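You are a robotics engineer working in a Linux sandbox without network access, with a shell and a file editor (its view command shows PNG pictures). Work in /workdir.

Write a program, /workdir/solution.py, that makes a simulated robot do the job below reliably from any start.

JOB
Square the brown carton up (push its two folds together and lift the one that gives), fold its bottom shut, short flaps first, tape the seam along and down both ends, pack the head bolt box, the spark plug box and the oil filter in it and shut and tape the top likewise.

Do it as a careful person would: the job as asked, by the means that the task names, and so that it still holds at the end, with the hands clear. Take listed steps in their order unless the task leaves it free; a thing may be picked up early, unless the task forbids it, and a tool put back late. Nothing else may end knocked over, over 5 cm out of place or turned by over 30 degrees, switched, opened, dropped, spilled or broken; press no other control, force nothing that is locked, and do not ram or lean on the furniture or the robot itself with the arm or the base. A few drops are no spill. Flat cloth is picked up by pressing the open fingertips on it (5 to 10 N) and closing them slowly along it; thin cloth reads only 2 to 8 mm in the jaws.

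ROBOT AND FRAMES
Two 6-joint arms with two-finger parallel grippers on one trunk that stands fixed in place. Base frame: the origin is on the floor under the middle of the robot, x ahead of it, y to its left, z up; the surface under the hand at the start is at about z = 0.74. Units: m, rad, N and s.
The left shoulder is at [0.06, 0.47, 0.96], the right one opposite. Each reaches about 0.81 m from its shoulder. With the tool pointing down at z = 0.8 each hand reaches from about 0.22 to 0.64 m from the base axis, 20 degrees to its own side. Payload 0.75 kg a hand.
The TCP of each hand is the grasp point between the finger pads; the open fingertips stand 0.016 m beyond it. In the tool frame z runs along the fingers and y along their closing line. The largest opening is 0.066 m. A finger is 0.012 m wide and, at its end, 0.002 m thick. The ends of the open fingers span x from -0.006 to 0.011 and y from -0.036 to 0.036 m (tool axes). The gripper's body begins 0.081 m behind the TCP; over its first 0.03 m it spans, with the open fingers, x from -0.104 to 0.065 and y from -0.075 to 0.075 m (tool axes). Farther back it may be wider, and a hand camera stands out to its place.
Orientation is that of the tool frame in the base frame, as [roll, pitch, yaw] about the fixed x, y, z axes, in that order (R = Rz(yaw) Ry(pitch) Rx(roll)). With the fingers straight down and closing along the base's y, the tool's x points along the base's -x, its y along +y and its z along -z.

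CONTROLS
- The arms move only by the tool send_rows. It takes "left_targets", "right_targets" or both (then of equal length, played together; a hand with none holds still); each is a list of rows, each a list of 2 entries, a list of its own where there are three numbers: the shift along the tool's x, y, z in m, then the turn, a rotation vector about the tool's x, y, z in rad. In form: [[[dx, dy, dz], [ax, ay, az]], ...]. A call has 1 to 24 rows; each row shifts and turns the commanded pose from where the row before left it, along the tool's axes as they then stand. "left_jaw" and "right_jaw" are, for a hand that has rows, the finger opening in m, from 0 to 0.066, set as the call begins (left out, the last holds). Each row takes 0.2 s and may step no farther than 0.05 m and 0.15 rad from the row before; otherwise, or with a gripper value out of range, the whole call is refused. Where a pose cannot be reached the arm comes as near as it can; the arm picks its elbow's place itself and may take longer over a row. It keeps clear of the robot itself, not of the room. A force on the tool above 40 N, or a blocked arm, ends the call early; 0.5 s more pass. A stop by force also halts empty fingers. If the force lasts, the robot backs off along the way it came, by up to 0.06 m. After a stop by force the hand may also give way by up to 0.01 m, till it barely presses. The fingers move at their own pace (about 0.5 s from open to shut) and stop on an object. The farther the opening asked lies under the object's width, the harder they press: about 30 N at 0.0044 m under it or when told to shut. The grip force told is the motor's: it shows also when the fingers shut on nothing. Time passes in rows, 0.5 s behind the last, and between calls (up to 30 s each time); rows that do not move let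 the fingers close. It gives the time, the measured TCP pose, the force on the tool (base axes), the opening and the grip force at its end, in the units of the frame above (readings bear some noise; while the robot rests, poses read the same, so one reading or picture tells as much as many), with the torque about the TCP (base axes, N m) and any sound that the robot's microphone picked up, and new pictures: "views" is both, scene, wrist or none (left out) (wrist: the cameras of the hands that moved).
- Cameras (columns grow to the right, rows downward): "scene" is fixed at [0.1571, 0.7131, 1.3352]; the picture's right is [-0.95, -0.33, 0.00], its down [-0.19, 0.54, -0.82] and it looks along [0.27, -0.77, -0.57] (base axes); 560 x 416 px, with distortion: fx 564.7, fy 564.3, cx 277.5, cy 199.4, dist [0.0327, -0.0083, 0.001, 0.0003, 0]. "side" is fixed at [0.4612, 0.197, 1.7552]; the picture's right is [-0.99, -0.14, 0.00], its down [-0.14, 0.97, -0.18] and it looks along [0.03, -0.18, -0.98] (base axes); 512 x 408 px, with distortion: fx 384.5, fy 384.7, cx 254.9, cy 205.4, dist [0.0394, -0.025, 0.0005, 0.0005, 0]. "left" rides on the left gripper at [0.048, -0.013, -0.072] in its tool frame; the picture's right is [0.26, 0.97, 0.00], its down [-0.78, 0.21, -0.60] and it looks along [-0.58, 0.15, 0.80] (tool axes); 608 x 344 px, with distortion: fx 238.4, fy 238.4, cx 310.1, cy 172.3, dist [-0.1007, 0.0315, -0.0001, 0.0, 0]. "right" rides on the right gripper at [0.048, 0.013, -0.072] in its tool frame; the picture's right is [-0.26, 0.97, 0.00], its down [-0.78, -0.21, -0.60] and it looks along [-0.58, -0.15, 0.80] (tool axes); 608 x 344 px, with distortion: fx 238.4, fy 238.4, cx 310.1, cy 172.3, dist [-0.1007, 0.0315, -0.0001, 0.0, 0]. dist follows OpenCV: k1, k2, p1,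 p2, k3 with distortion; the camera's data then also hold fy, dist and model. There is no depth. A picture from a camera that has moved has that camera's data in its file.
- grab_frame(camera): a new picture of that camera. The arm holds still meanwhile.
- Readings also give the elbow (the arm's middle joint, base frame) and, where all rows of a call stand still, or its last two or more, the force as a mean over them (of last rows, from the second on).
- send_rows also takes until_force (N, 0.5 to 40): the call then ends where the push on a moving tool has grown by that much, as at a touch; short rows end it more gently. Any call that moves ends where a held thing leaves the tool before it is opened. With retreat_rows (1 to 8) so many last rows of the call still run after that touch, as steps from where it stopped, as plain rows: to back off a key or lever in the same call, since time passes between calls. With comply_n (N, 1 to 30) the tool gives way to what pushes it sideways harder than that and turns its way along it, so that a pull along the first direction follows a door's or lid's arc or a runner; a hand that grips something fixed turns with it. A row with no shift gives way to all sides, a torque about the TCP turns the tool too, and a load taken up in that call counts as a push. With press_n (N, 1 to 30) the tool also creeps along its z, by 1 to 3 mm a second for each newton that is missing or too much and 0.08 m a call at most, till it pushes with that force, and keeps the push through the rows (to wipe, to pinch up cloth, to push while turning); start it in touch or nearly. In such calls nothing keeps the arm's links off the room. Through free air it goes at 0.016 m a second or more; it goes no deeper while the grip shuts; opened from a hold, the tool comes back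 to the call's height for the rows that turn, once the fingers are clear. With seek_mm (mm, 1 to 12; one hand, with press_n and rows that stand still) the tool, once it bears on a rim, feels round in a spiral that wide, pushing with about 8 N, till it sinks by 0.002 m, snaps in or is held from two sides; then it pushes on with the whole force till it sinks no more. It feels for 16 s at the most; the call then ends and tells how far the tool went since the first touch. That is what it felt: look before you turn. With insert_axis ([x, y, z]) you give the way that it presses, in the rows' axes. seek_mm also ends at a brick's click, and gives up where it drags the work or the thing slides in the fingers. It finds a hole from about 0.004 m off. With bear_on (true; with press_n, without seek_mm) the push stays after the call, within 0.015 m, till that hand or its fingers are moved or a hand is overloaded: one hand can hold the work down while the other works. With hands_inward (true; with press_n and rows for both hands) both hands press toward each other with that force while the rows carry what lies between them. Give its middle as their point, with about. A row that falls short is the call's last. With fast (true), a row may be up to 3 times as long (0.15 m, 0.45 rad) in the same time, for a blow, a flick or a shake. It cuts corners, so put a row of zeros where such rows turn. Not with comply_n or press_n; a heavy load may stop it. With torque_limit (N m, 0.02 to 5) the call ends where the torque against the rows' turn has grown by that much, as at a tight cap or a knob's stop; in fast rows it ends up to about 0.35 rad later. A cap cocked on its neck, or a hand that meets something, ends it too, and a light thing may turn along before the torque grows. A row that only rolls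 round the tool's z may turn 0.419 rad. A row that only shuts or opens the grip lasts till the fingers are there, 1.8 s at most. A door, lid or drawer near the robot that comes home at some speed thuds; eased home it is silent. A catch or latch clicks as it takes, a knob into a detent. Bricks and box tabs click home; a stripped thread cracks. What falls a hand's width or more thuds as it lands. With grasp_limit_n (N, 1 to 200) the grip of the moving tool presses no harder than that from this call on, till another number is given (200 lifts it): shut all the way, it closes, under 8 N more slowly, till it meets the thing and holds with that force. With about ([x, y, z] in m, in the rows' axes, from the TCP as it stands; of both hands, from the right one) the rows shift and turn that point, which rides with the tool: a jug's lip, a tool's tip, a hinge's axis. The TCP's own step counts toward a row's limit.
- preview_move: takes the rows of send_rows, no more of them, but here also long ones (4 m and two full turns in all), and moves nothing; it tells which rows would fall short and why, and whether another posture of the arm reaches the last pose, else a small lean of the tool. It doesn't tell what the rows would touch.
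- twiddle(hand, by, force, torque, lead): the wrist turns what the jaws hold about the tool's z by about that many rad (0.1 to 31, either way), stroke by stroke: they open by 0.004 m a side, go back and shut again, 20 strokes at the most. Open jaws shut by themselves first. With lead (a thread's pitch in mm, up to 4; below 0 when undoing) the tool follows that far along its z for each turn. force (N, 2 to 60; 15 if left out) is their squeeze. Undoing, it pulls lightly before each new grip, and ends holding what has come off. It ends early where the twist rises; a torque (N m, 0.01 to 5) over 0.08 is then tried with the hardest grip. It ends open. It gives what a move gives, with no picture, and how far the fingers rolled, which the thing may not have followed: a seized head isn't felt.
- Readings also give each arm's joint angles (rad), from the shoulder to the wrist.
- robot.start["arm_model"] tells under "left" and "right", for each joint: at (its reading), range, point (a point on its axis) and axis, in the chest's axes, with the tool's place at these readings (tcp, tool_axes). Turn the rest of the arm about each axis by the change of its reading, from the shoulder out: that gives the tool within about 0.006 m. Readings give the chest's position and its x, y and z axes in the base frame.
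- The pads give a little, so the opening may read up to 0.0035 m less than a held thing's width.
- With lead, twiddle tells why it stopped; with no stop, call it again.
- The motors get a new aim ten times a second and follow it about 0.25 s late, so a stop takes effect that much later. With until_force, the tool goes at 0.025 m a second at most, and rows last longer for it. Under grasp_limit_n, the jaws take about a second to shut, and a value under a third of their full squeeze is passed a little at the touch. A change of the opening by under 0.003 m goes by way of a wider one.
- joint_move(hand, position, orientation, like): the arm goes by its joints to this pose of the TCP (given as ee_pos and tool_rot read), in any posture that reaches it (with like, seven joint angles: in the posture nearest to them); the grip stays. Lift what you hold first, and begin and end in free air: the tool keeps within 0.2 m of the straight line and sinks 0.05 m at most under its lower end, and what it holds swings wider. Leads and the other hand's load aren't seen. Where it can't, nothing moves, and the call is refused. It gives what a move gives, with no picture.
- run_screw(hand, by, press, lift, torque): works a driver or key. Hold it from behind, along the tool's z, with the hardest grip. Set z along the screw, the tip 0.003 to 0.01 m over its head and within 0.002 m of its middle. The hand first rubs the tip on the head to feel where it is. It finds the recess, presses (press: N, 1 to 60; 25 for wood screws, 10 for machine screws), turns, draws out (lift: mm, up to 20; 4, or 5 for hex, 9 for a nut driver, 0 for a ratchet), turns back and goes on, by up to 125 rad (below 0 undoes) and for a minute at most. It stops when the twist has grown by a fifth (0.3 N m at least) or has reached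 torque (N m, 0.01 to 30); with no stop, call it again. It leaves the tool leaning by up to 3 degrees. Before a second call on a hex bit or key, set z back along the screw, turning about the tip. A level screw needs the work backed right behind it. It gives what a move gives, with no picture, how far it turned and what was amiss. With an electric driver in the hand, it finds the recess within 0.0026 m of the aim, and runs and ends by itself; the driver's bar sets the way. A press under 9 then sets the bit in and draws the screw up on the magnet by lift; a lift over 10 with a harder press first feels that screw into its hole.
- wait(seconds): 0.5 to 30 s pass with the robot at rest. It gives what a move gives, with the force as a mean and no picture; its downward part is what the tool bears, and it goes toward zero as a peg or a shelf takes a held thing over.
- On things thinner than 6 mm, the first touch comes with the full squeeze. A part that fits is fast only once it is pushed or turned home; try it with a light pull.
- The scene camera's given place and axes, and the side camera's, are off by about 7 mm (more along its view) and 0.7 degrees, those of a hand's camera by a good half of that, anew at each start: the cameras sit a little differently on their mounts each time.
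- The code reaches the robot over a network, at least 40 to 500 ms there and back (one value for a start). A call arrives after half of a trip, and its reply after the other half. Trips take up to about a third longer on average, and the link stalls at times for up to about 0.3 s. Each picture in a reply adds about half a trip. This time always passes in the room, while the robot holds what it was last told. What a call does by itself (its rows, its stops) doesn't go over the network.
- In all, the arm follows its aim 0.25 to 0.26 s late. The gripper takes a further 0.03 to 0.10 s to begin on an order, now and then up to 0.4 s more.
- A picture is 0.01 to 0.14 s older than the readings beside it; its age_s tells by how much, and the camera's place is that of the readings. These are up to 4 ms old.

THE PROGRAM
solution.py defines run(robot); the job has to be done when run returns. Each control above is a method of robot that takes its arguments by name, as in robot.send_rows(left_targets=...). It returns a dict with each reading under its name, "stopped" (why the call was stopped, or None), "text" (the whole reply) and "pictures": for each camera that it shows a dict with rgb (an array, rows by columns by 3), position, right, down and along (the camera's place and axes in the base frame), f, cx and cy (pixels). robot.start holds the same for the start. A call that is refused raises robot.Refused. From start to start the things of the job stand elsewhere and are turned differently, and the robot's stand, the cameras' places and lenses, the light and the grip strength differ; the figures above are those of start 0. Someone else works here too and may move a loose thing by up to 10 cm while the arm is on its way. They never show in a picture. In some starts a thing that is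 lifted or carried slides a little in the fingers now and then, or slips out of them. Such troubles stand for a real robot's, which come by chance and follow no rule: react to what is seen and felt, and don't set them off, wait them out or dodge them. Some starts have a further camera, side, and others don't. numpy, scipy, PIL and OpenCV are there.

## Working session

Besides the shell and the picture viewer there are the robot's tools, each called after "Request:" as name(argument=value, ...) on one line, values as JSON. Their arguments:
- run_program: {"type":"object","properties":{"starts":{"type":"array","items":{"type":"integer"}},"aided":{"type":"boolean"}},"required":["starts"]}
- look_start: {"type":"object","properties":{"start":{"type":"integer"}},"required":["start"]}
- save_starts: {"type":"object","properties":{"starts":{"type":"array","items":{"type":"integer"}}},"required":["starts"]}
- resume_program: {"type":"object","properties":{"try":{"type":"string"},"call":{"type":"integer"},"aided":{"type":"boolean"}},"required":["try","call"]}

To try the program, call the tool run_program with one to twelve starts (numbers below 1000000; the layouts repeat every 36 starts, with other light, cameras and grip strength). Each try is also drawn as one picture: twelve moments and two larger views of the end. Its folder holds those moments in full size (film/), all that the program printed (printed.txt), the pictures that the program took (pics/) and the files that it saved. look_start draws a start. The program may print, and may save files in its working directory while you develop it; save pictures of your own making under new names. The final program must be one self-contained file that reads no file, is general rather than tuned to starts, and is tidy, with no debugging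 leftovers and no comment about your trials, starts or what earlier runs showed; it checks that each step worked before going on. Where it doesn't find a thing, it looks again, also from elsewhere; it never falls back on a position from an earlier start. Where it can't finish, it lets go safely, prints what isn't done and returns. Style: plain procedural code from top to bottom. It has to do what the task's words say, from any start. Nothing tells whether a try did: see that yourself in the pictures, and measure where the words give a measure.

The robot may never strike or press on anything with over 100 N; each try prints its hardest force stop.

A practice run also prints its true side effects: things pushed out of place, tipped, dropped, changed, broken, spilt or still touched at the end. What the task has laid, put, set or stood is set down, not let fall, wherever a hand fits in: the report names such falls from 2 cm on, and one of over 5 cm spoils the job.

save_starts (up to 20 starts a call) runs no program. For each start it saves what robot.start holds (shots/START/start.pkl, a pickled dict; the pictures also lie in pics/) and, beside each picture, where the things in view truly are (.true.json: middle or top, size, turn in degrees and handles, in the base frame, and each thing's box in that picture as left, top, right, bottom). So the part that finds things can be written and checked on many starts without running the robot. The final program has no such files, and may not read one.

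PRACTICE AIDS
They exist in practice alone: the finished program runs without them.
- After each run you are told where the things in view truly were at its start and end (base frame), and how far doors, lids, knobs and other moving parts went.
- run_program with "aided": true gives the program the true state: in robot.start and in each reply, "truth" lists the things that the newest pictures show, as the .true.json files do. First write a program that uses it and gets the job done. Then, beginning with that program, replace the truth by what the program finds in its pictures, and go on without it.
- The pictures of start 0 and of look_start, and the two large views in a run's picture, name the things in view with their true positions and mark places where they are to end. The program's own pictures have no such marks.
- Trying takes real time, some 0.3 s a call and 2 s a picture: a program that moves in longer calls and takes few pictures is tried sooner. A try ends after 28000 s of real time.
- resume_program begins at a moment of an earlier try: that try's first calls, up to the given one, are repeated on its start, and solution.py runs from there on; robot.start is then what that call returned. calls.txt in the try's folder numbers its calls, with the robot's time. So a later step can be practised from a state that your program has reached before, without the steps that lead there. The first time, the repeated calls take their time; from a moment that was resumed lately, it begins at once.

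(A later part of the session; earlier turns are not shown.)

```bash
cd /workdir; cat src/d_things.py src/e_looking.py
```

```text
# ---------------------------------------------------------------- the things
#
# The carton's frame lies in the middle of its four walls: x runs along the seam, z toward the flaps that are uppermost.
# Its flaps are listed as those at -x, +x, -y and +y; their angles are 0 in line with the wall and 90 when shut.

LONG, SHORT, WALL, FLAP, CARD = 0.22, 0.15, 0.101, 0.0756, 0.004
END_WALL = LONG / 2 + CARD
SHORT_HINGE = vec(-0.112, 0, 0.047)
LONG_HINGE = vec(0, -0.077, 0.0505)
LID = 0.0525
UPRIGHT, SHUT = np.zeros(4), np.full(4, 90.0)

# A part's frame lies in the middle of its foot, with x along its length.
GOODS = {'head bolt box': ('green', vec(0.138, 0.04, 0.03)),
         'spark plug box': ('yellow', vec(0.09, 0.048, 0.026)),
         'oil filter': ('blue', vec(0.054, 0.054, 0.054))}
BOARD = vec(0.16, 0.27, 0.008)

# The gun's frame, as it lies: x from the handle to the head, z up from its side plate.
GUN_HEIGHT = 0.029
GRIP = vec(-0.10, -0.017, 0)
ROLL = vec(0.036, 0.01, 0)
ROLLER = vec(0.1415, -0.05, 0)
ROLLER_RADIUS = 0.0125

# The leaflet's frame lies in the middle of its lower edge, with x pointing away from the reader.
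LEAFLET = turn('y', -63) @ shift(0.1485, 0, 0)

# What is known so far: the things' places, and which steps are done.
JOB = {'done': []}


def carton_boxes(T, square=90, upper=UPRIGHT, lower=UPRIGHT):
    """The walls and flaps as boxes. `square` is the angle between the walls at the corner at -x, -y."""
    slant = vec(cos(square), sin(square), 0) * SHORT / 2
    walls = (shift(-LONG / 2, 0, 0) @ turn('z', square + 180), shift(LONG / 2, 0, 0) @ turn('z', square),
             shift(-slant), shift(slant) @ turn('z', 180))
    boxes = []
    for k, wall in enumerate(walls):
        length, hinge = (SHORT, SHORT_HINGE[2]) if k < 2 else (LONG, LONG_HINGE[2])
        middle = T @ wall @ shift(0, -CARD / 2, 0)
        boxes.append((middle, vec(length / 2, CARD / 2, hinge)))
        for way, angle in ((1, upper[k]), (-1, lower[k])):
            flap = middle @ shift(0, 0, way * hinge) @ turn('x', -way * angle) @ shift(0, 0, way * FLAP / 2)
            boxes.append((flap, vec(length / 2 - 0.0035, CARD / 2, FLAP / 2)))
    return boxes


def carton_shape(*state):
    return [('brown', block(T, half)[[0, 1, 5, 4, 3, 2, 6, 7]]) for T, half in carton_boxes(*state)]


def on_its_side(x, y, yaw, square):
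    """The carton's frame when it lies on the long wall whose middle is at x, y, with its bottom flaps at -y."""
    return lying(x, y, yaw) @ shift(SHORT / 2 * cos(square), 0, CARD + SHORT / 2 * sin(square)) @ turn('x', 90)


def tube_shape(figures):
    return carton_shape(on_its_side(*figures), figures[3])


def standing(x, y, yaw, lower):
    """The carton's frame when it stands on its lower flaps, whether they are open or shut."""
    return lying(x, y, yaw, TABLE + LID + (FLAP - CARD / 2) * cos(lower[2]))


def place_of(T):
    return vec(T[0, 3], T[1, 3], heading(axis(T, 0)))


def good_shape(name, T):
    """The can, or the printed top of a box."""
    paint, (length, width, height) = GOODS[name]
    if paint == 'blue':
        return [(paint, drum(T, (0.0255, 0.0255), (0, height - 0.005))), (paint, drum(T, (0.0255, 0.016), (height - 0.005, height - 0.001)))]
    return [(paint, block(T @ shift(0, 0.16 * width, height), vec(length / 2, 0.34 * width, 0))),
            ('white', block(T @ shift(0, -0.34 * width, height), vec(length / 2, 0.16 * width, 0)))]


def gun_shape(T):
    return [('red', drum(T @ shift(ROLL), (0.0367, 0.0367), (0.026, 0.026))),
            ('red', block(T @ shift(-0.0875, -0.017, 0.001), vec(0.0635, 0.009, 0.014)))]


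def leaflet_shape(T):
    """Its two rows of drawings."""
    return [('print', drum(T @ LEAFLET @ shift(up, across, 0), (0.038, 0.038), (0, 0)))
            for up in (-0.09, 0.042) for across in (-0.15, -0.05, 0.05, 0.15)]


def note_leaflet(T, width):
    OBSTACLES['leaflet'] = [(T @ LEAFLET @ shift(0, 0, -0.04), vec(0.155, width / 2, 0.045))]


def note_carton(T, square, upper, lower):
    JOB.update(carton=T, square=square, upper=np.array(upper, float), lower=np.array(lower, float))
    OBSTACLES['carton'] = carton_boxes(T, square, upper, lower)


def note_tube(figures):
    JOB['tube'] = np.array(figures, float)
    note_carton(on_its_side(*figures), figures[3], UPRIGHT, UPRIGHT)


def note_thing(name, T):
    JOB[name] = T
    if name == 'tape gun':
        OBSTACLES[name] = [(T @ shift(-0.09, -0.017, -0.007), vec(0.064, 0.012, 0.022)), (T @ shift(0.065, 0, 0), vec(0.089, 0.0625, 0.029))]
    else:
        OBSTACLES[name] = [(T @ shift(0, 0, GOODS[name][1][2] / 2), GOODS[name][1] / 2)]


def rim_points(boxes):
    """Points along the edges of the thin boxes of a carton."""
    ring = np.array([(x, 0, z) for x in np.linspace(-1, 1, 7) for z in (-1, 0, 1) if abs(x) == 1 or z])
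    return np.vstack([apply(T, ring * half) for T, half in boxes])


def clearance(points, moving):
    """How far points are from the things on the table, apart from those that are `moving`."""
    boxes = [box for name in OBSTACLES if name not in moving + ('table',) for box in OBSTACLES[name]]
    return distance(points, boxes).min()


# ---------------------------------------------------------------- finding the things

AREA = {'left': vec(0.47, 0.17, 0), 'right': vec(0.47, -0.47, 0)}


def viewpoints(hand, target, span):
    """Joint angles at which a hand's camera sees a target from above, clear of its fingers."""
    R = pointing(*np.array(list(product(range(-150, 181, 30), (85, 68, 52, 38), range(0, 360, 45)))).T)
    sight, lens = np.moveaxis(apply(R, [(-0.40, 0.11 * SIDE[hand], 0.91), (0.048, -0.013 * SIDE[hand], -0.072)]), 1, 0)
    T = (shift(target - span * sight - lens) @ R)[sight[:, 2] < -0.6]
    q, margin = [np.concatenate(both) for both in zip(joints(hand, T, 1), joints(hand, T, -1))]
    q = q[margin > 0.15]
    q = q[room(hand, q, WIDE, moving=(OTHER[hand],) * (not ARM[OTHER[hand]]['busy'])) > 0.04]
    return q if len(q) > 12 or span > 0.7 else viewpoints(hand, target, span + 0.05)


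def look(hand, target, span, earlier=(), steep=0.5):
    """Takes a picture of a target from a handy place, unlike those of the earlier views and with nothing in between."""
    q = viewpoints(hand, target, span)
    lens = apply(forward(hand, q)[0], [(0.048, 0, -0.072)])[:, 0]
    sight = unit(target - lens)
    line = lens[:, None] + (target - lens)[:, None] * np.linspace(0, 0.85, 8)[:, None]
    cost = np.abs(q - ARM[hand]['q']).max(1) + 1.5 * (q[:, 4] * bend_of(hand) < 0) + 8 * steep * (1 + sight[:, 2])
    cost += 40 * np.maximum(0.08 - distance_to_arm(line, OTHER[hand]).min(1), 0)
    cost += 3 * (room(hand, q, WIDE) < 0.04)
    if 'carton' in JOB and distance(target, [(JOB['carton'], vec(LONG, SHORT, 0.25) / 2)]) > 0.01:
        cost += 100 * np.maximum(0.04 - distance(line, OBSTACLES['carton']).min(1), 0)
    for view in earlier:
        cost += 15 * np.maximum(sight @ unit(target - origin(eye(view))) - 0.75, 0)
    for k in np.argsort(cost)[:4]:
        try:
            travel(hand, q[k])
            break
        except RuntimeError as trouble:
            print('Taking another viewpoint:', trouble)
    return take(hand)


def tour(hand, target):
    """Six pictures of a target, in postures as unlike as can be."""
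    q = viewpoints(hand, target, 0.35)
    q = q[room(hand, q, WIDE) > 0.045]
    traits = np.column_stack([2 * q[:, :3], 0.6 * forward(hand, q)[0][:, :3, :3].reshape(-1, 9), 0.5 * np.sign(q[:, 4])])
    chosen = [np.abs(q - ARM[hand]['q']).sum(1).argmin()]
    while len(chosen) < 6:
        chosen.append(np.linalg.norm(traits[:, None] - traits[chosen], axis=-1).min(1).argmax())
    views = []
    while chosen:
        k = chosen.pop(np.abs(q[chosen] - ARM[hand]['q']).max(1).argmin())
        try:
            travel(hand, q[k])
        except RuntimeError as trouble:
            print('Leaving out a viewpoint:', trouble)
        views.append(take(hand))
    return views


def calibrate(views, place):
    """Fits the flat carton's place, the arms' joint offsets and the cameras' mounts to the views.

    Takes them into use, and says so, if the pictures agree with them.
    """
    names = HANDS + ('scene',)
    arm = [0.02, 0.02, 0.02, 0.04, 0.04, 0.06] + [0.004] * 3 + [0.007] * 3
    spread = [0.03, 0.03, 5] + arm + arm + [0.001] * 6 + [0.007, 0.007] + [0.012] * 4

    def errors(figures):
        return dict(zip(names, figures[3:].reshape(3, 2, 6)))

    figures, _, share = fit(lambda figures: tube_shape([*figures[:3], 2]), views, np.r_[place, np.zeros(36)], spread, (30, 20, 12, 6, 3, 3),
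                            lambda figures: [eye(view, *errors(figures)[view['name']]) for view in views])
    dbg('calibrated', figures[:3], share, figures[3:] * 1000)
    if share < 0.85:
        return False
    for name, (offset, correction) in errors(figures).items():
        CAMERA[name]['correction'] = correction
        if name in HANDS:
            ARM[name]['offset'] = offset
            take_bearings(name)
            ARM[name]['aim'] = where(name)
    note_tube([*figures[:3], 2])
    return True


def survey():
    """Finds the flat carton, calibrates on it, and finds the parts and the tape gun."""
    OBSTACLES['unknown things'] = [(shift(0.45, 0, TABLE), vec(0.3, 0.8, 0.07))]
    note_leaflet(lying(0.58, 0, 0), 3)
    middle = vec(0.43, -0.15, TABLE)
    views = []
    for _ in range(4):
        for hand in HANDS:
            park(hand)
        scene = take('scene')
        for hand in HANDS:
            views.append(look(hand, middle, 0.45, views))
            park(hand)
        place = search(tube_shape((0, 0, 0, 2)), [scene] + views[-2:], vec(0.43, -0.12, -90), (0.2, 0.24), np.arange(-63, 64, 9), 0.02)
        taken = [scene]
        for hand in HANDS:
            taken += tour(hand, origin(on_its_side(*place, 2)))
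            park(hand)
        if calibrate(taken, place):
            break
    else:
        raise RuntimeError('the flat carton was not found')
    beyond = vec(0.72, -0.15, 0)
    taken.append(look('right', beyond + 0.82 * EZ, 0.42, steep=0))
    leaflet = search(leaflet_shape(lying(0, 0, 0)), taken, beyond, (0.18, 0.24), np.arange(-21, 22, 7), 0.02)
    dbg_leaflet(leaflet, taken)
    note_leaflet(lying(*leaflet) @ shift(-0.01, 0, 0), 0.44)
    park('right')
    overview = [scene, look('left', AREA['left'] + TABLE * EZ, 0.42, steep=1)]
    for name in GOODS:
        overview = find_thing(name, 'left', overview)
    bolts, can = origin(JOB['head bolt box']), origin(JOB['oil filter'])
    board = lying(*((bolts + can) / 2)[:2], heading(can - bolts) + 90)
    OBSTACLES['board'] = [(board, BOARD * vec(0.5, 0.53, 1))]
    find_thing('tape gun', 'right', [scene, look('right', AREA['right'] + TABLE * EZ, 0.4, steep=1)])
    del OBSTACLES['unknown things']
    JOB['near edge'] = min(block(T, half)[:, 0].min() for name in ('carton', 'board', 'tape gun') for T, half in OBSTACLES[name])


def resting(name, x, y, yaw):
    """The frame of a part or of the gun when it lies at a place."""
    if name == 'tape gun':
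        return lying(x, y, yaw, TABLE + GUN_HEIGHT)
    under = OBSTACLES.get('board', OBSTACLES['table']) + [(JOB['carton'], vec(LONG, SHORT, 0.3) / 2)]
    return lying(x, y, yaw, TABLE + BOARD[2] * (distance(vec(x, y, TABLE), under) < 0.005))


def thing_shape(name, T):
    return gun_shape(T) if name == 'tape gun' else good_shape(name, T)


def spot_thing(name, views, guess, reach):
    """Where a part or the gun best matches the views, and whether the newest of them show it surely."""
    yaws = np.zeros(1) if name == 'oil filter' else np.arange(-180, 180, 15)
    place = search(thing_shape(name, at(resting(name, *guess)[2, 3] * EZ, np.eye(4))), views, guess, reach, yaws, 0.012)
    height = resting(name, *place)[2, 3]
    place, doubt, share = fit(lambda place: thing_shape(name, lying(*place, height)), [view for view in views if view['name'] in HANDS][-2:],
                              place, (0.01, 0.01, 8), (8, 5, 3))
    dbg_thing(name, place, doubt, share)
    return place, share > 0.6 and doubt[:2].max() < 0.0012 and (name == 'oil filter' or doubt[2] < 1.5)


def find_thing(name, hand, views=()):
    """Finds a part or the gun in the views at hand, or else by looking closer and all round. Gives the views."""
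    views = list(views)
    known = name in JOB
    guess = place = place_of(JOB[name]) if known else AREA[hand]
    for corner in ((0, 0), (0, 0), (0, 0), (-1, -1), (0, 0), (1, 1), (0, 0), (-1, 1), (0, 0), (1, -1), (0, 0)):
        if views:
            place, sure = spot_thing(name, views[-3:], guess, 0.12 if known and len(views) < 3 else 0.28)
            if sure:
                note_thing(name, resting(name, *place))
                return views
        if any(corner):
            views.append(look(hand, vec(*(guess[:2] + 0.1 * vec(*corner)), TABLE), 0.42))
        else:
            views.append(look(hand, vec(*place[:2], TABLE + 0.03), 0.27, [view for view in views[-2:] if view['name'] == hand]))
    raise RuntimeError('the %s was not found' % name)


def find_carton(shape_of, guesses, spread):
    """The figures, beginning with x, y and yaw, of the carton's shape, starting from the likeliest of some guesses."""
    views = []
    target = origin(JOB['carton']) + 0.02 * EZ
    for _ in range(4):
        for hand in HANDS:
            if not ARM[hand]['busy']:
                views.append(look(hand, target, 0.33, views[-3:], steep=0.15))
        latest = views[-2:] + [take('scene')]
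        results = [fit(shape_of, latest, guesses[0], spread, (16, 8, 4, 3))]
        for guess in guesses:
            if max(share for _, _, share in results) < 0.85:
                place = search(shape_of(np.r_[0, 0, 0, guess[3:]]), latest, np.array(guess[:3]), 0.14, np.arange(-50, 51, 10), 0.02)
                results.append(fit(shape_of, latest, np.r_[place, guess[3:]], spread, (16, 8, 4, 3)))
        figures, doubt, share = max(results, key=lambda result: result[2])
        dbg_carton(figures, doubt, share, len(results))
        if share > 0.7 and doubt[:2].max() < 0.002:
            return figures
        target[:2] = figures[:2]
    raise RuntimeError('the carton was not found as it should be')


def find_tube():
    x, y, yaw, square = JOB['tube']
    guesses = [(x, y, yaw, angle) for angle in (square, 2, 30, 55, 80)]
    note_tube(find_carton(tube_shape, guesses, (0.02, 0.02, 6, 15)))


def find_standing():
    lower = JOB['lower']

    def state(figures):
        return standing(*figures[:3], lower), figures[3], figures[4:], lower

    guess = np.r_[place_of(JOB['carton']), JOB['square'], JOB['upper']]
    note_carton(*state(find_carton(lambda figures: carton_shape(*state(figures)), [guess], [0.02, 0.02, 6, 5] + [12] * 4)))


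def check_carton(*cameras):
    """Takes a last look from where the hands are, and objects if the carton has been moved."""
    views = [take(name) for name in cameras + ('scene',)]
    known = place_of(JOB['carton'])
    about_origin = inverse(lying(*known, 0)) @ JOB['carton']

    def shape_of(place):
        return carton_shape(lying(*place, 0) @ about_origin, JOB['square'], JOB['upper'], JOB['lower'])

    place, _, share = fit(shape_of, views, known, (0.01, 0.01, 4), (14, 6, 4))
    if share < 0.5:
        place = search(shape_of((0, 0, 0)), views, known, 0.12, np.arange(-30, 31, 10), 0.02)
        place, _, share = fit(shape_of, views, place, (0.02, 0.02, 6), (16, 8, 4))
    dbg_check(place - known, share)
    if share > 0.5 and (np.linalg.norm(place[:2] - known[:2]) > 0.007 or abs(place[2] - known[2]) > 4):
        note_carton(lying(*place, 0) @ about_origin, JOB['square'], JOB['upper'], JOB['lower'])
        raise RuntimeError('the carton has been moved')
```

```bash
cd /workdir; cat src/f_carton.py src/g_flaps.py
```

```text
# ---------------------------------------------------------------- squaring the carton up

# The angles through which the carton opens, and how far the right hand is sent past its fold. Only a flat carton needs force.
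OPENING = vec(2, 2, 3, 8, 14, 21, 30, 39, 48, 57, 66, 75, 85)
SQUEEZE = vec(6, 14, 31, 31, 29, 26, 22, 18, 13, 8, 5, 3, 3) / 1000


def opening_stages(tube, share):
    """The angles through which the lying carton opens, and its lower wall's frame as the left hand slides it along."""
    angles = np.maximum(OPENING, tube[3])
    return angles, lying(*tube[:3]) @ shift(share * SHORT * (cos(tube[3]) - cos(85)) * np.interp(angles, (66, 85), (0, 1)), 0, 0)


def left_fold_way(tube, share, slant, dip, spin):
    """The shut fingers lie on the table like a chisel and push the left fold."""
    angles, frames = opening_stages(tube, share)
    past = np.r_[-0.02, -0.014, -0.012, np.full(13, 0.004)] - 0.002 - 0.006 * abs(sin(slant))
    heights = np.r_[0.07, 0.022, 0.008, np.interp(angles, (16, 35), (0, 0.003))]
    dips = np.interp(np.r_[0, 0, 0, angles], (45, 85), (dip, min(dip, 45)))
    return fingertip(frames[[0, 0, 0, *range(13)]] @ shift(past - LONG / 2, 0, heights) @ pointing(slant, dips, spin))


def upper_fold(angles):
    return np.stack([LONG / 2 + SHORT * cos(angles), 0 * angles, CARD + SHORT * sin(angles)], -1)


def right_fold_way(tube, share, spin):
    """The outer of the open fingers lifts the right fold; then the inner one bears on the top and bends it over."""
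    angles, frames = opening_stages(tube, share)
    stages = np.r_[[angles[0]] * 3, angles]
    past = np.r_[-0.018, -0.014, -0.012, SQUEEZE if tube[3] < 12 else np.full(13, 0.003)]
    drop = 0.0014 + 0.009 * sin(stages) - np.r_[0.07, 0.016, np.zeros(14)]
    outer = -np.sign(spin)
    lift = fingertip(frames[[0, 0, 0, *range(13)]] @ shift(upper_fold(stages)) @ shift(-past, 0, -drop) @ pointing(180, 70, spin), outer, WIDE)
    over = np.linspace(85, 137, 12)
    dips = np.minimum(78 + (over - 85) / 3, 88)
    bend = fingertip(frames[-1] @ shift(upper_fold(over) + vec(-0.0625, 0, -0.006)) @ pointing(180, dips, spin), -outer, WIDE)
    return np.concatenate([lift, bend])


def plan_opening(tube):
    """Plans for opening the carton where it lies, and their mark, which also covers standing it up."""
    top = (-np.inf, None)
    for share in (0.7, 0.45, 0.9, 0.2):
        right = best('right', lambda spin: right_fold_way(tube, share, spin), [(0, 90), (0, -90)], WIDE, ('table',), ('carton',))
        frame = opening_stages(tube, share)[1][-1]
        opened = [*place_of(frame), 80]
        swept = np.vstack([rim_points(carton_boxes(on_its_side(*place_of(frame), angle), angle)) for angle in (85, 135)])
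        mark = min(right['mark'], clearance(swept, ('carton',)) / 0.015)
        if mark > top[0]:
            options = [(abs(slant) / 150 + (64 - dip) / 40, slant, dip, spin) for slant in (0, 15, 30, -15) for dip in (64, 58, 50) for spin in (90, -90)]
            left = best('left', lambda *choice: left_fold_way(tube, share, *choice), options, 0, ('table',), ('carton',))
            mark = min(mark, left['mark'])
            if mark > top[0]:
                mark = min(mark, worst(plan_standing(opened)[0]))
                top = max(top, (mark, {'left': left, 'right': right}, opened), key=lambda option: option[0])
        if top[0] > 0.7:
            break
    return top


def edge_way(hand, places, across, slant, dip, spin):
    """The shut fingers hold the left or the right edge of the flat carton while it slides through its places."""
    frames = lying(*places[[0, 0, 0, *range(len(places)), -1, -1]].T)
    gaps = np.r_[0.014, 0.013, 0.012, np.full(len(places), -0.003), 0.008, 0.012] - 0.003 * (abs(across) > WALL / 2)
    heights = np.r_[0.09, 0.025, 0.01, np.zeros(len(places)), 0.003, 0.08]
    return fingertip(frames @ shift(SHORT / 2, across, heights) @ turn('z', 90 - 90 * SIDE[hand])
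                     @ shift(-(LONG + SHORT) / 2 - gaps, 0, 0) @ pointing(slant, dip, spin))


def plan_sliding(places):
    options = [(abs(across) + abs(slant) / 400 + abs(dip - 72) / 300, across, slant, dip, spin)
               for across in (0, -0.04, 0.04, -0.08, 0.08, -0.11, 0.11) for slant in (0, 35, -35) for dip in (72, 88, 55) for spin in (90, -90)]
    return {hand: best(hand, lambda *choice: edge_way(hand, places, *choice), options, 0, ('table',), ('carton',)) for hand in HANDS}


def plan_new_place(mark):
    """Plans for sliding the flat carton to a place with more room and reach to open it, and that place."""
    here = JOB['tube'][:3]
    outline_points = rim_points(carton_boxes(on_its_side(0, 0, 0, 2), 2))
    tightest = min(clearance(apply(lying(*here, 0), outline_points), ('carton',)), 0.01) - 0.002
    places = np.array(list(product(np.arange(JOB['near edge'] + 0.045, 0.48, 0.02), np.arange(-0.26, 0.03, 0.02), range(-102, -60, 8))))
    costs = (4 * np.linalg.norm(places[:, :2] - vec(0.38, -0.07), axis=1) + np.linalg.norm(places[:, :2] - here[:2], axis=1)
             + np.abs(places[:, 2] + 86) / 150 + 4 * np.maximum(JOB['near edge'] + 0.09 - places[:, 0], 0))
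    top, chosen, tried = mark + 0.1, (None, None), 0
    for place in places[np.argsort(costs)]:
        if top > 0.7 - tried / 200 or tried > 80:
            break
        path = np.linspace(here, place, 5)
        swept = apply(lying(*path.T, 0), outline_points)
        if clearance(swept[-1], ('carton',)) > 0.012 and clearance(swept, ('carton',)) > tightest:
            mark, tried = plan_opening([*place, 2])[0], tried + 1
            if mark > top:
                plans = plan_sliding(path)
                if min(mark, 3 * worst(plans)) > top:
                    top, chosen = min(mark, 3 * worst(plans)), (plans, place)
    dbg('drag', here, top, chosen[1])
    return chosen


def feel_table(plans, above):
    """Lowers the hands beside the flat carton. Gives their ways, fitted so that they meet it so far above the table."""
    approach(plans)
    glide(part_of(plans, 1, 2), 0.02)
    check_carton(*HANDS)
    glide(part_of(plans, 2, 3), 0.01)
    met = feel({hand: -EZ for hand in HANDS}, 0.022, 0.002)
    if len(met) < 2:
        raise RuntimeError('the table was not felt')
    return {hand: shift((origin(met[hand]) - origin(way[3]) + above[hand])[2] * EZ) @ way for hand, way in part_of(plans, 0).items()}


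def slide(plans, place):
    ways = feel_table(plans, {'left': 0.0005, 'right': 0.004})
    press({hand: [at(origin(way[2]) * vec(1, 1, 0) + origin(way[3]) * EZ, way[2]), way[3]] for hand, way in ways.items()}, 0.004)
    press({hand: way[4:-2] for hand, way in ways.items()}, 0.012)
    press({hand: way[-2:] for hand, way in ways.items()}, 0.015)
    note_tube([*place, 2])


def break_open(plans, along):
    """Pushes the folds of the flat carton together and lifts the right one, which gives only if pushed at its very middle."""
    ways = feel_table(plans, {'left': -0.0005, 'right': 0.0085})
    wanted = origin(ways['right'][3])[2]
    for more in (0, 0.001, -0.001, 0.0018, 0):
        for _ in range(4):
            press({hand: [shift(0.003 * EZ) @ way[2]] for hand, way in ways.items()})
            glide({hand: way[2:3] if hand == 'right' else [shift(0, 0, -0.006) @ way[2]] for hand, way in ways.items()})
            press({hand: way[3:4] for hand, way in ways.items()}, 0.003)
            astray = origin(where('right'))[2] - wanted - more
            dbg('tip height', astray + more + 0.0085)
            if abs(astray) < 0.0008:
                break
            ways['right'] = shift(-0.7 * astray * EZ) @ ways['right']
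        press({hand: way[4:8] for hand, way in ways.items()}, 0.005)
        force = -lag('right') @ along
        dbg_truth('squeezed %.0f' % (force * 1000))
        if force < 0.008:
            raise RuntimeError('a finger slipped off its fold')
        press({hand: way[8:10] for hand, way in ways.items()}, 0.008)
        dbg_truth('lifted %.0f' % (-lag('right') @ along * 1000))
        if -lag('right') @ along < 0.024:
            return ways
        press({hand: way[3:4] for hand, way in ways.items()}, 0.012)
    raise RuntimeError('neither fold gave')


def open_carton(plans, opened):
    """Opens the lying carton, and bends its walls past square so that they stay open."""
    along = axis(JOB['carton'], 0)
    if JOB['square'] < 12:
        ways = break_open(plans, along)
    else:
        approach(plans)
        press(part_of(plans, 1, 10), 0.012)
        ways = part_of(plans, 0)
    press({hand: way[10:14] for hand, way in ways.items()}, 0.012)
    press({hand: way[14:16] for hand, way in ways.items()}, 0.006)
    dbg_truth('square')
    note_tube([*opened[:3], 85])
    bend = plans['right']['way'][16:]
    press({'right': bend[:1]}, 0.005)
    glide({'left': [aim('left', -0.03 * along), aim('left', 0.16 * EZ - 0.1 * along)]})
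    press({'right': bend[1:]}, 0.015)
    dbg_truth('bent')
    wait(20)
    press({'right': shift(0.008 * EZ) @ bend[-2:1:-1]}, 0.015)
    glide({'right': [aim('right', 0.04 * EZ)]})
    note_tube(opened)


def square_up():
    for _ in range(4):
        if JOB['square'] > 65:
            return
        mark, plans, opened = plan_opening(JOB['tube'])
        dbg('opening', JOB['tube'], mark)
        sliding, place = plan_new_place(mark) if mark < 0.5 and JOB['square'] < 12 else (None, None)
        if sliding:
            slide(sliding, place)
        else:
            open_carton(plans, opened)
        withdraw(*HANDS)
        find_tube()
    if JOB['square'] <= 65:
        raise RuntimeError('the carton has not stayed open')


# ---------------------------------------------------------------- carrying the carton between the hands

def end_wall_way(hand, poses, facing, tilts, spin):
    """The open fingertips press on an end wall while the carton goes through its poses.

    They lie across the wall, turned by `facing`, and the hand leans by `tilts` about the line between them.
    """
    order = [0, 0, 0, *range(len(poses)), -1, -1]
    tilts = np.broadcast_to(tilts, len(poses))[order]
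    gaps = np.r_[0.035, 0.022, 0.006, np.full(len(poses), -0.009), 0.02, 0.035] + 0.006 * np.abs(sin(tilts))
    raised = shift(0, 0, np.r_[0.07, np.zeros(len(poses) + 3), 0.05])
    return fingertip(raised @ poses[order] @ turn('x', facing) @ turn('z', 90 - 90 * SIDE[hand]) @ shift(-END_WALL - gaps, 0, 0) @ pointing(0, tilts, spin))


def plan_carry(poses, facing, tilt_options):
    plans = {}
    for hand in HANDS:
        options = [(cost + spin / 1800, tilts, spin) for cost, tilts in tilt_options for spin in (0, 180)]
        plans[hand] = best(hand, lambda *choice: end_wall_way(hand, poses, facing, *choice), options, WIDE, (), ('carton',))
    return plans


def carry(plans):
    approach(plans)
    glide(part_of(plans, 1, 2), 0.02)
    check_carton(*HANDS)
    glide(part_of(plans, 2, 3), 0.01)
    press(part_of(plans, 3, 4), 0.004)
    across = unit(origin(aim('right')) - origin(aim('left')))
    dbg('gripped', lag('left') @ across, -lag('right') @ across)
    if (lag('left') - lag('right')) @ across < 0.007:
        raise RuntimeError('the carton is not between the hands')
    press(part_of(plans, 4, -3), 0.02)
    dbg_truth('carried')
    press(part_of(plans, -3, -2), 0.008)
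    press(part_of(plans, -2, -1), 0.005)
    glide(part_of(plans, -1))


def plan_standing(tube):
    """Plans for rolling the opened carton onto its top flaps, and the pose that it ends in."""
    start = on_its_side(*tube[:3], 90) @ shift(SHORT / 2 * cos(tube[3]), 0, 0)
    x, y, yaw = place_of(start)
    end = standing(max(x, JOB['near edge'] + 0.06), y, yaw, UPRIGHT)
    rolls = np.arange(90, -1, -15)
    rolling = lying(np.linspace(x, end[0, 3], 7), y, yaw, TABLE + 0.165) @ turn('x', rolls)
    poses = np.concatenate([[start], rolling, [shift(0, 0, 0.012) @ end, shift(0, 0, -0.001) @ end]]) @ shift(0, 0.021, 0)
    rolled = np.r_[0, np.linspace(0, 1, 7), 1, 1]
    tilt_options = [(abs(first - 30) / 300 + abs(last - 22) / 300, first + (last - first) * rolled) for first in (20, 30, 40) for last in (10, 22, 35)]
    return plan_carry(poses, -45, tilt_options), end


def stand_up():
    plans, end = plan_standing(JOB['tube'])
    carry(plans)
    note_carton(end, 85, UPRIGHT, UPRIGHT)



def plan_move(end, lift):
    """Plans for taking the upright carton to another pose, and their mark."""
    start = JOB['carton']
    places = np.linspace(place_of(start), place_of(end), 7)
    poses = np.concatenate([[start], lying(*places.T, start[2, 3] + lift), [shift(0, 0, -0.001) @ end]])
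    swept = apply(poses, rim_points(carton_boxes(np.eye(4), JOB['square'], JOB['upper'], JOB['lower'])))
    plans = plan_carry(poses @ shift(0, 0, 0.008), 0, [(abs(dip - 30) / 100, dip) for dip in (10, 20, 30, 40)])
    return plans, min(worst(plans), clearance(swept[2:], ('carton',)) / 0.015)


def least(marks, T, floor):
    """The least of the marks for a pose of the carton. They are worked out only until one is no better than the floor."""
    lowest = np.inf
    for mark in marks:
        if lowest > floor:
            lowest = min(lowest, mark(T))
    return lowest


def bring_carton(marks, wish):
    """Takes the carton to a place near the wished one with good marks for what comes next, unless it stands in one."""
    lift = 0 if 'packing' in JOB else 0.012
    places = np.array(list(product(np.arange(0.33, 0.5, 0.02), np.arange(-0.29, 0, 0.02), range(-98, -30, 8))))
    places = places[places[:, 0] > JOB['near edge'] + 0.055]
    places = places[np.argsort(np.linalg.norm((places - wish) * vec(1, 1, 0.004), axis=1))]
    for _ in range(3):
        top, chosen = least(marks, JOB['carton'], -1) + 0.2, None
        for tried, place in enumerate(places):
            if top > max(0.6 if chosen is None else 0.9 - tried / 150, 0.25):
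                break
            mark = least(marks + [lambda T: plan_move(T, lift)[1]], standing(*place, JOB['lower']), top)
            if mark > top:
                top, chosen = mark, place
        if chosen is None:
            return
        dbg('place', chosen, top, tried)
        end = standing(*chosen, JOB['lower'])
        carry(plan_move(end, lift)[0])
        note_carton(end, JOB['square'], JOB['upper'], JOB['lower'])
        withdraw(*HANDS)
        find_standing()


# ---------------------------------------------------------------- the flaps

PINCH_JAW = 0.06
TAPING_PLACE = vec(0.39, -0.18, -42)


def short_flap_way(hand, T, dip, spin):
    """The inner finger folds a short flap in, while the outer one comes down outside its wall."""
    angles = np.arange(0, 91, 10)
    radii = 0.06 - 0.028 * angles / 90
    inward = np.r_[-0.05, -0.025, radii * sin(angles) - 0.004 * cos(angles), 0.032]
    upward = np.r_[0.065, 0.06, radii * cos(angles) + 0.004 * sin(angles), -0.007]
    hinge = T @ turn('z', 90 - 90 * SIDE[hand]) @ shift(SHORT_HINGE)
    return fingertip(hinge @ shift(inward, 0, upward) @ pointing(0, dip, spin), np.sign(spin), PINCH_JAW)


def plan_short_flaps(T):
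    return {hand: best(hand, lambda spin: short_flap_way(hand, T, 65, spin), [(0, 90), (0, -90)], PINCH_JAW, (), ('carton',)) for hand in HANDS}


def fold_short_flaps():
    """Folds both short flaps in at once, and pinches their creases so that they stay down."""
    for jaw in (0.018, 0.012, 0.008, None):
        if JOB['upper'][:2].min() > 80:
            return
        if jaw is None:
            raise RuntimeError('the short flaps do not stay down')
        bring_carton([lambda T: worst(plan_short_flaps(T)), lambda T: worst(plan_long_flaps(T))], TAPING_PLACE)
        plans = plan_short_flaps(JOB['carton'])
        approach(plans)
        glide(part_of(plans, 1, 2), 0.02)
        check_carton(*HANDS)
        press(part_of(plans, 2), 0.012)
        settle(*HANDS)
        for gap in (0.035, jaw):
            set_jaws(dict.fromkeys(HANDS, gap))
        dbg_truth('pinched')
        wait(20)
        set_jaws(dict.fromkeys(HANDS, 0.05))
        glide({hand: [aim(hand, -0.11 * axis(aim(hand), 2))] for hand in HANDS}, 0.015)
        note_carton(JOB['carton'], JOB['square'], [92, 92, *JOB['upper'][2:]], JOB['lower'])
        withdraw(*HANDS)
        find_standing()


def long_flap_way(hand, T, first, slant, dip, spin):
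    """The shut fingers push a long flap shut from the angle `first`. One that hangs outward is taken by its edge."""
    angles = np.r_[first, first, np.linspace(first, 90, 12)]
    bent = np.maximum(angles, 0)
    R = pointing(slant, dip, spin)
    normals = np.column_stack([0 * bent, cos(bent), sin(bent)])
    off = CARD / 2 + np.abs(normals @ R[:3, :2]) @ vec(0.006, 0.002) + np.r_[0.03, 0.024, np.zeros(12)]
    short_of_edge = 0.0136 + 0.0004 * np.maximum(angles - 60, 0)
    edges = FLAP * np.column_stack([0 * bent, -sin(angles), cos(angles)])
    tips = edges - short_of_edge[:, None] * np.column_stack([0 * bent, -sin(bent), cos(bent)]) + off[:, None] * normals
    tips[0, 2] += 0.07
    return fingertip(T @ turn('z', 90 - 90 * SIDE[hand]) @ shift(LONG_HINGE * vec(1, -1, 1) + tips) @ R)


def plan_long_flaps(T):
    options = [(abs(slant + 20) / 150 + (dip - 42) / 100, slant, dip, spin) for slant in (-20, -12, -32) for dip in (42, 52) for spin in (90, -90)]
    return {hand: best(hand, lambda *choice: long_flap_way(hand, T, min(*JOB['upper'][2:], 30), *choice), options, 0, (), ('carton',)) for hand in HANDS}


def fold_long_flaps():
    """Shuts both long flaps at once and holds them for a while. They spring half open again."""
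    bring_carton([lambda T: worst(plan_long_flaps(T))], TAPING_PLACE)
    plans = plan_long_flaps(JOB['carton'])
    approach(plans)
    glide(part_of(plans, 1, 2), 0.02)
    check_carton(*HANDS)
    for first in range(2, 14, 3):
        press(part_of(plans, first, first + 3), 0.012)
        dbg_truth('shutting')
    feel(dict.fromkeys(HANDS, -EZ), 0.02, 0.003, 0.002)
    dbg_truth('shut')
    wait(15)
    glide({hand: [way[-1], way[-3], way[-6], way[-6], shift(0.05 * EZ) @ way[-7]] for hand, way in part_of(plans, 0).items()}, 0.015)
    note_carton(JOB['carton'], 90, [*JOB['upper'][:2], 53, 53], JOB['lower'])
    withdraw(*HANDS)
    find_standing()
```

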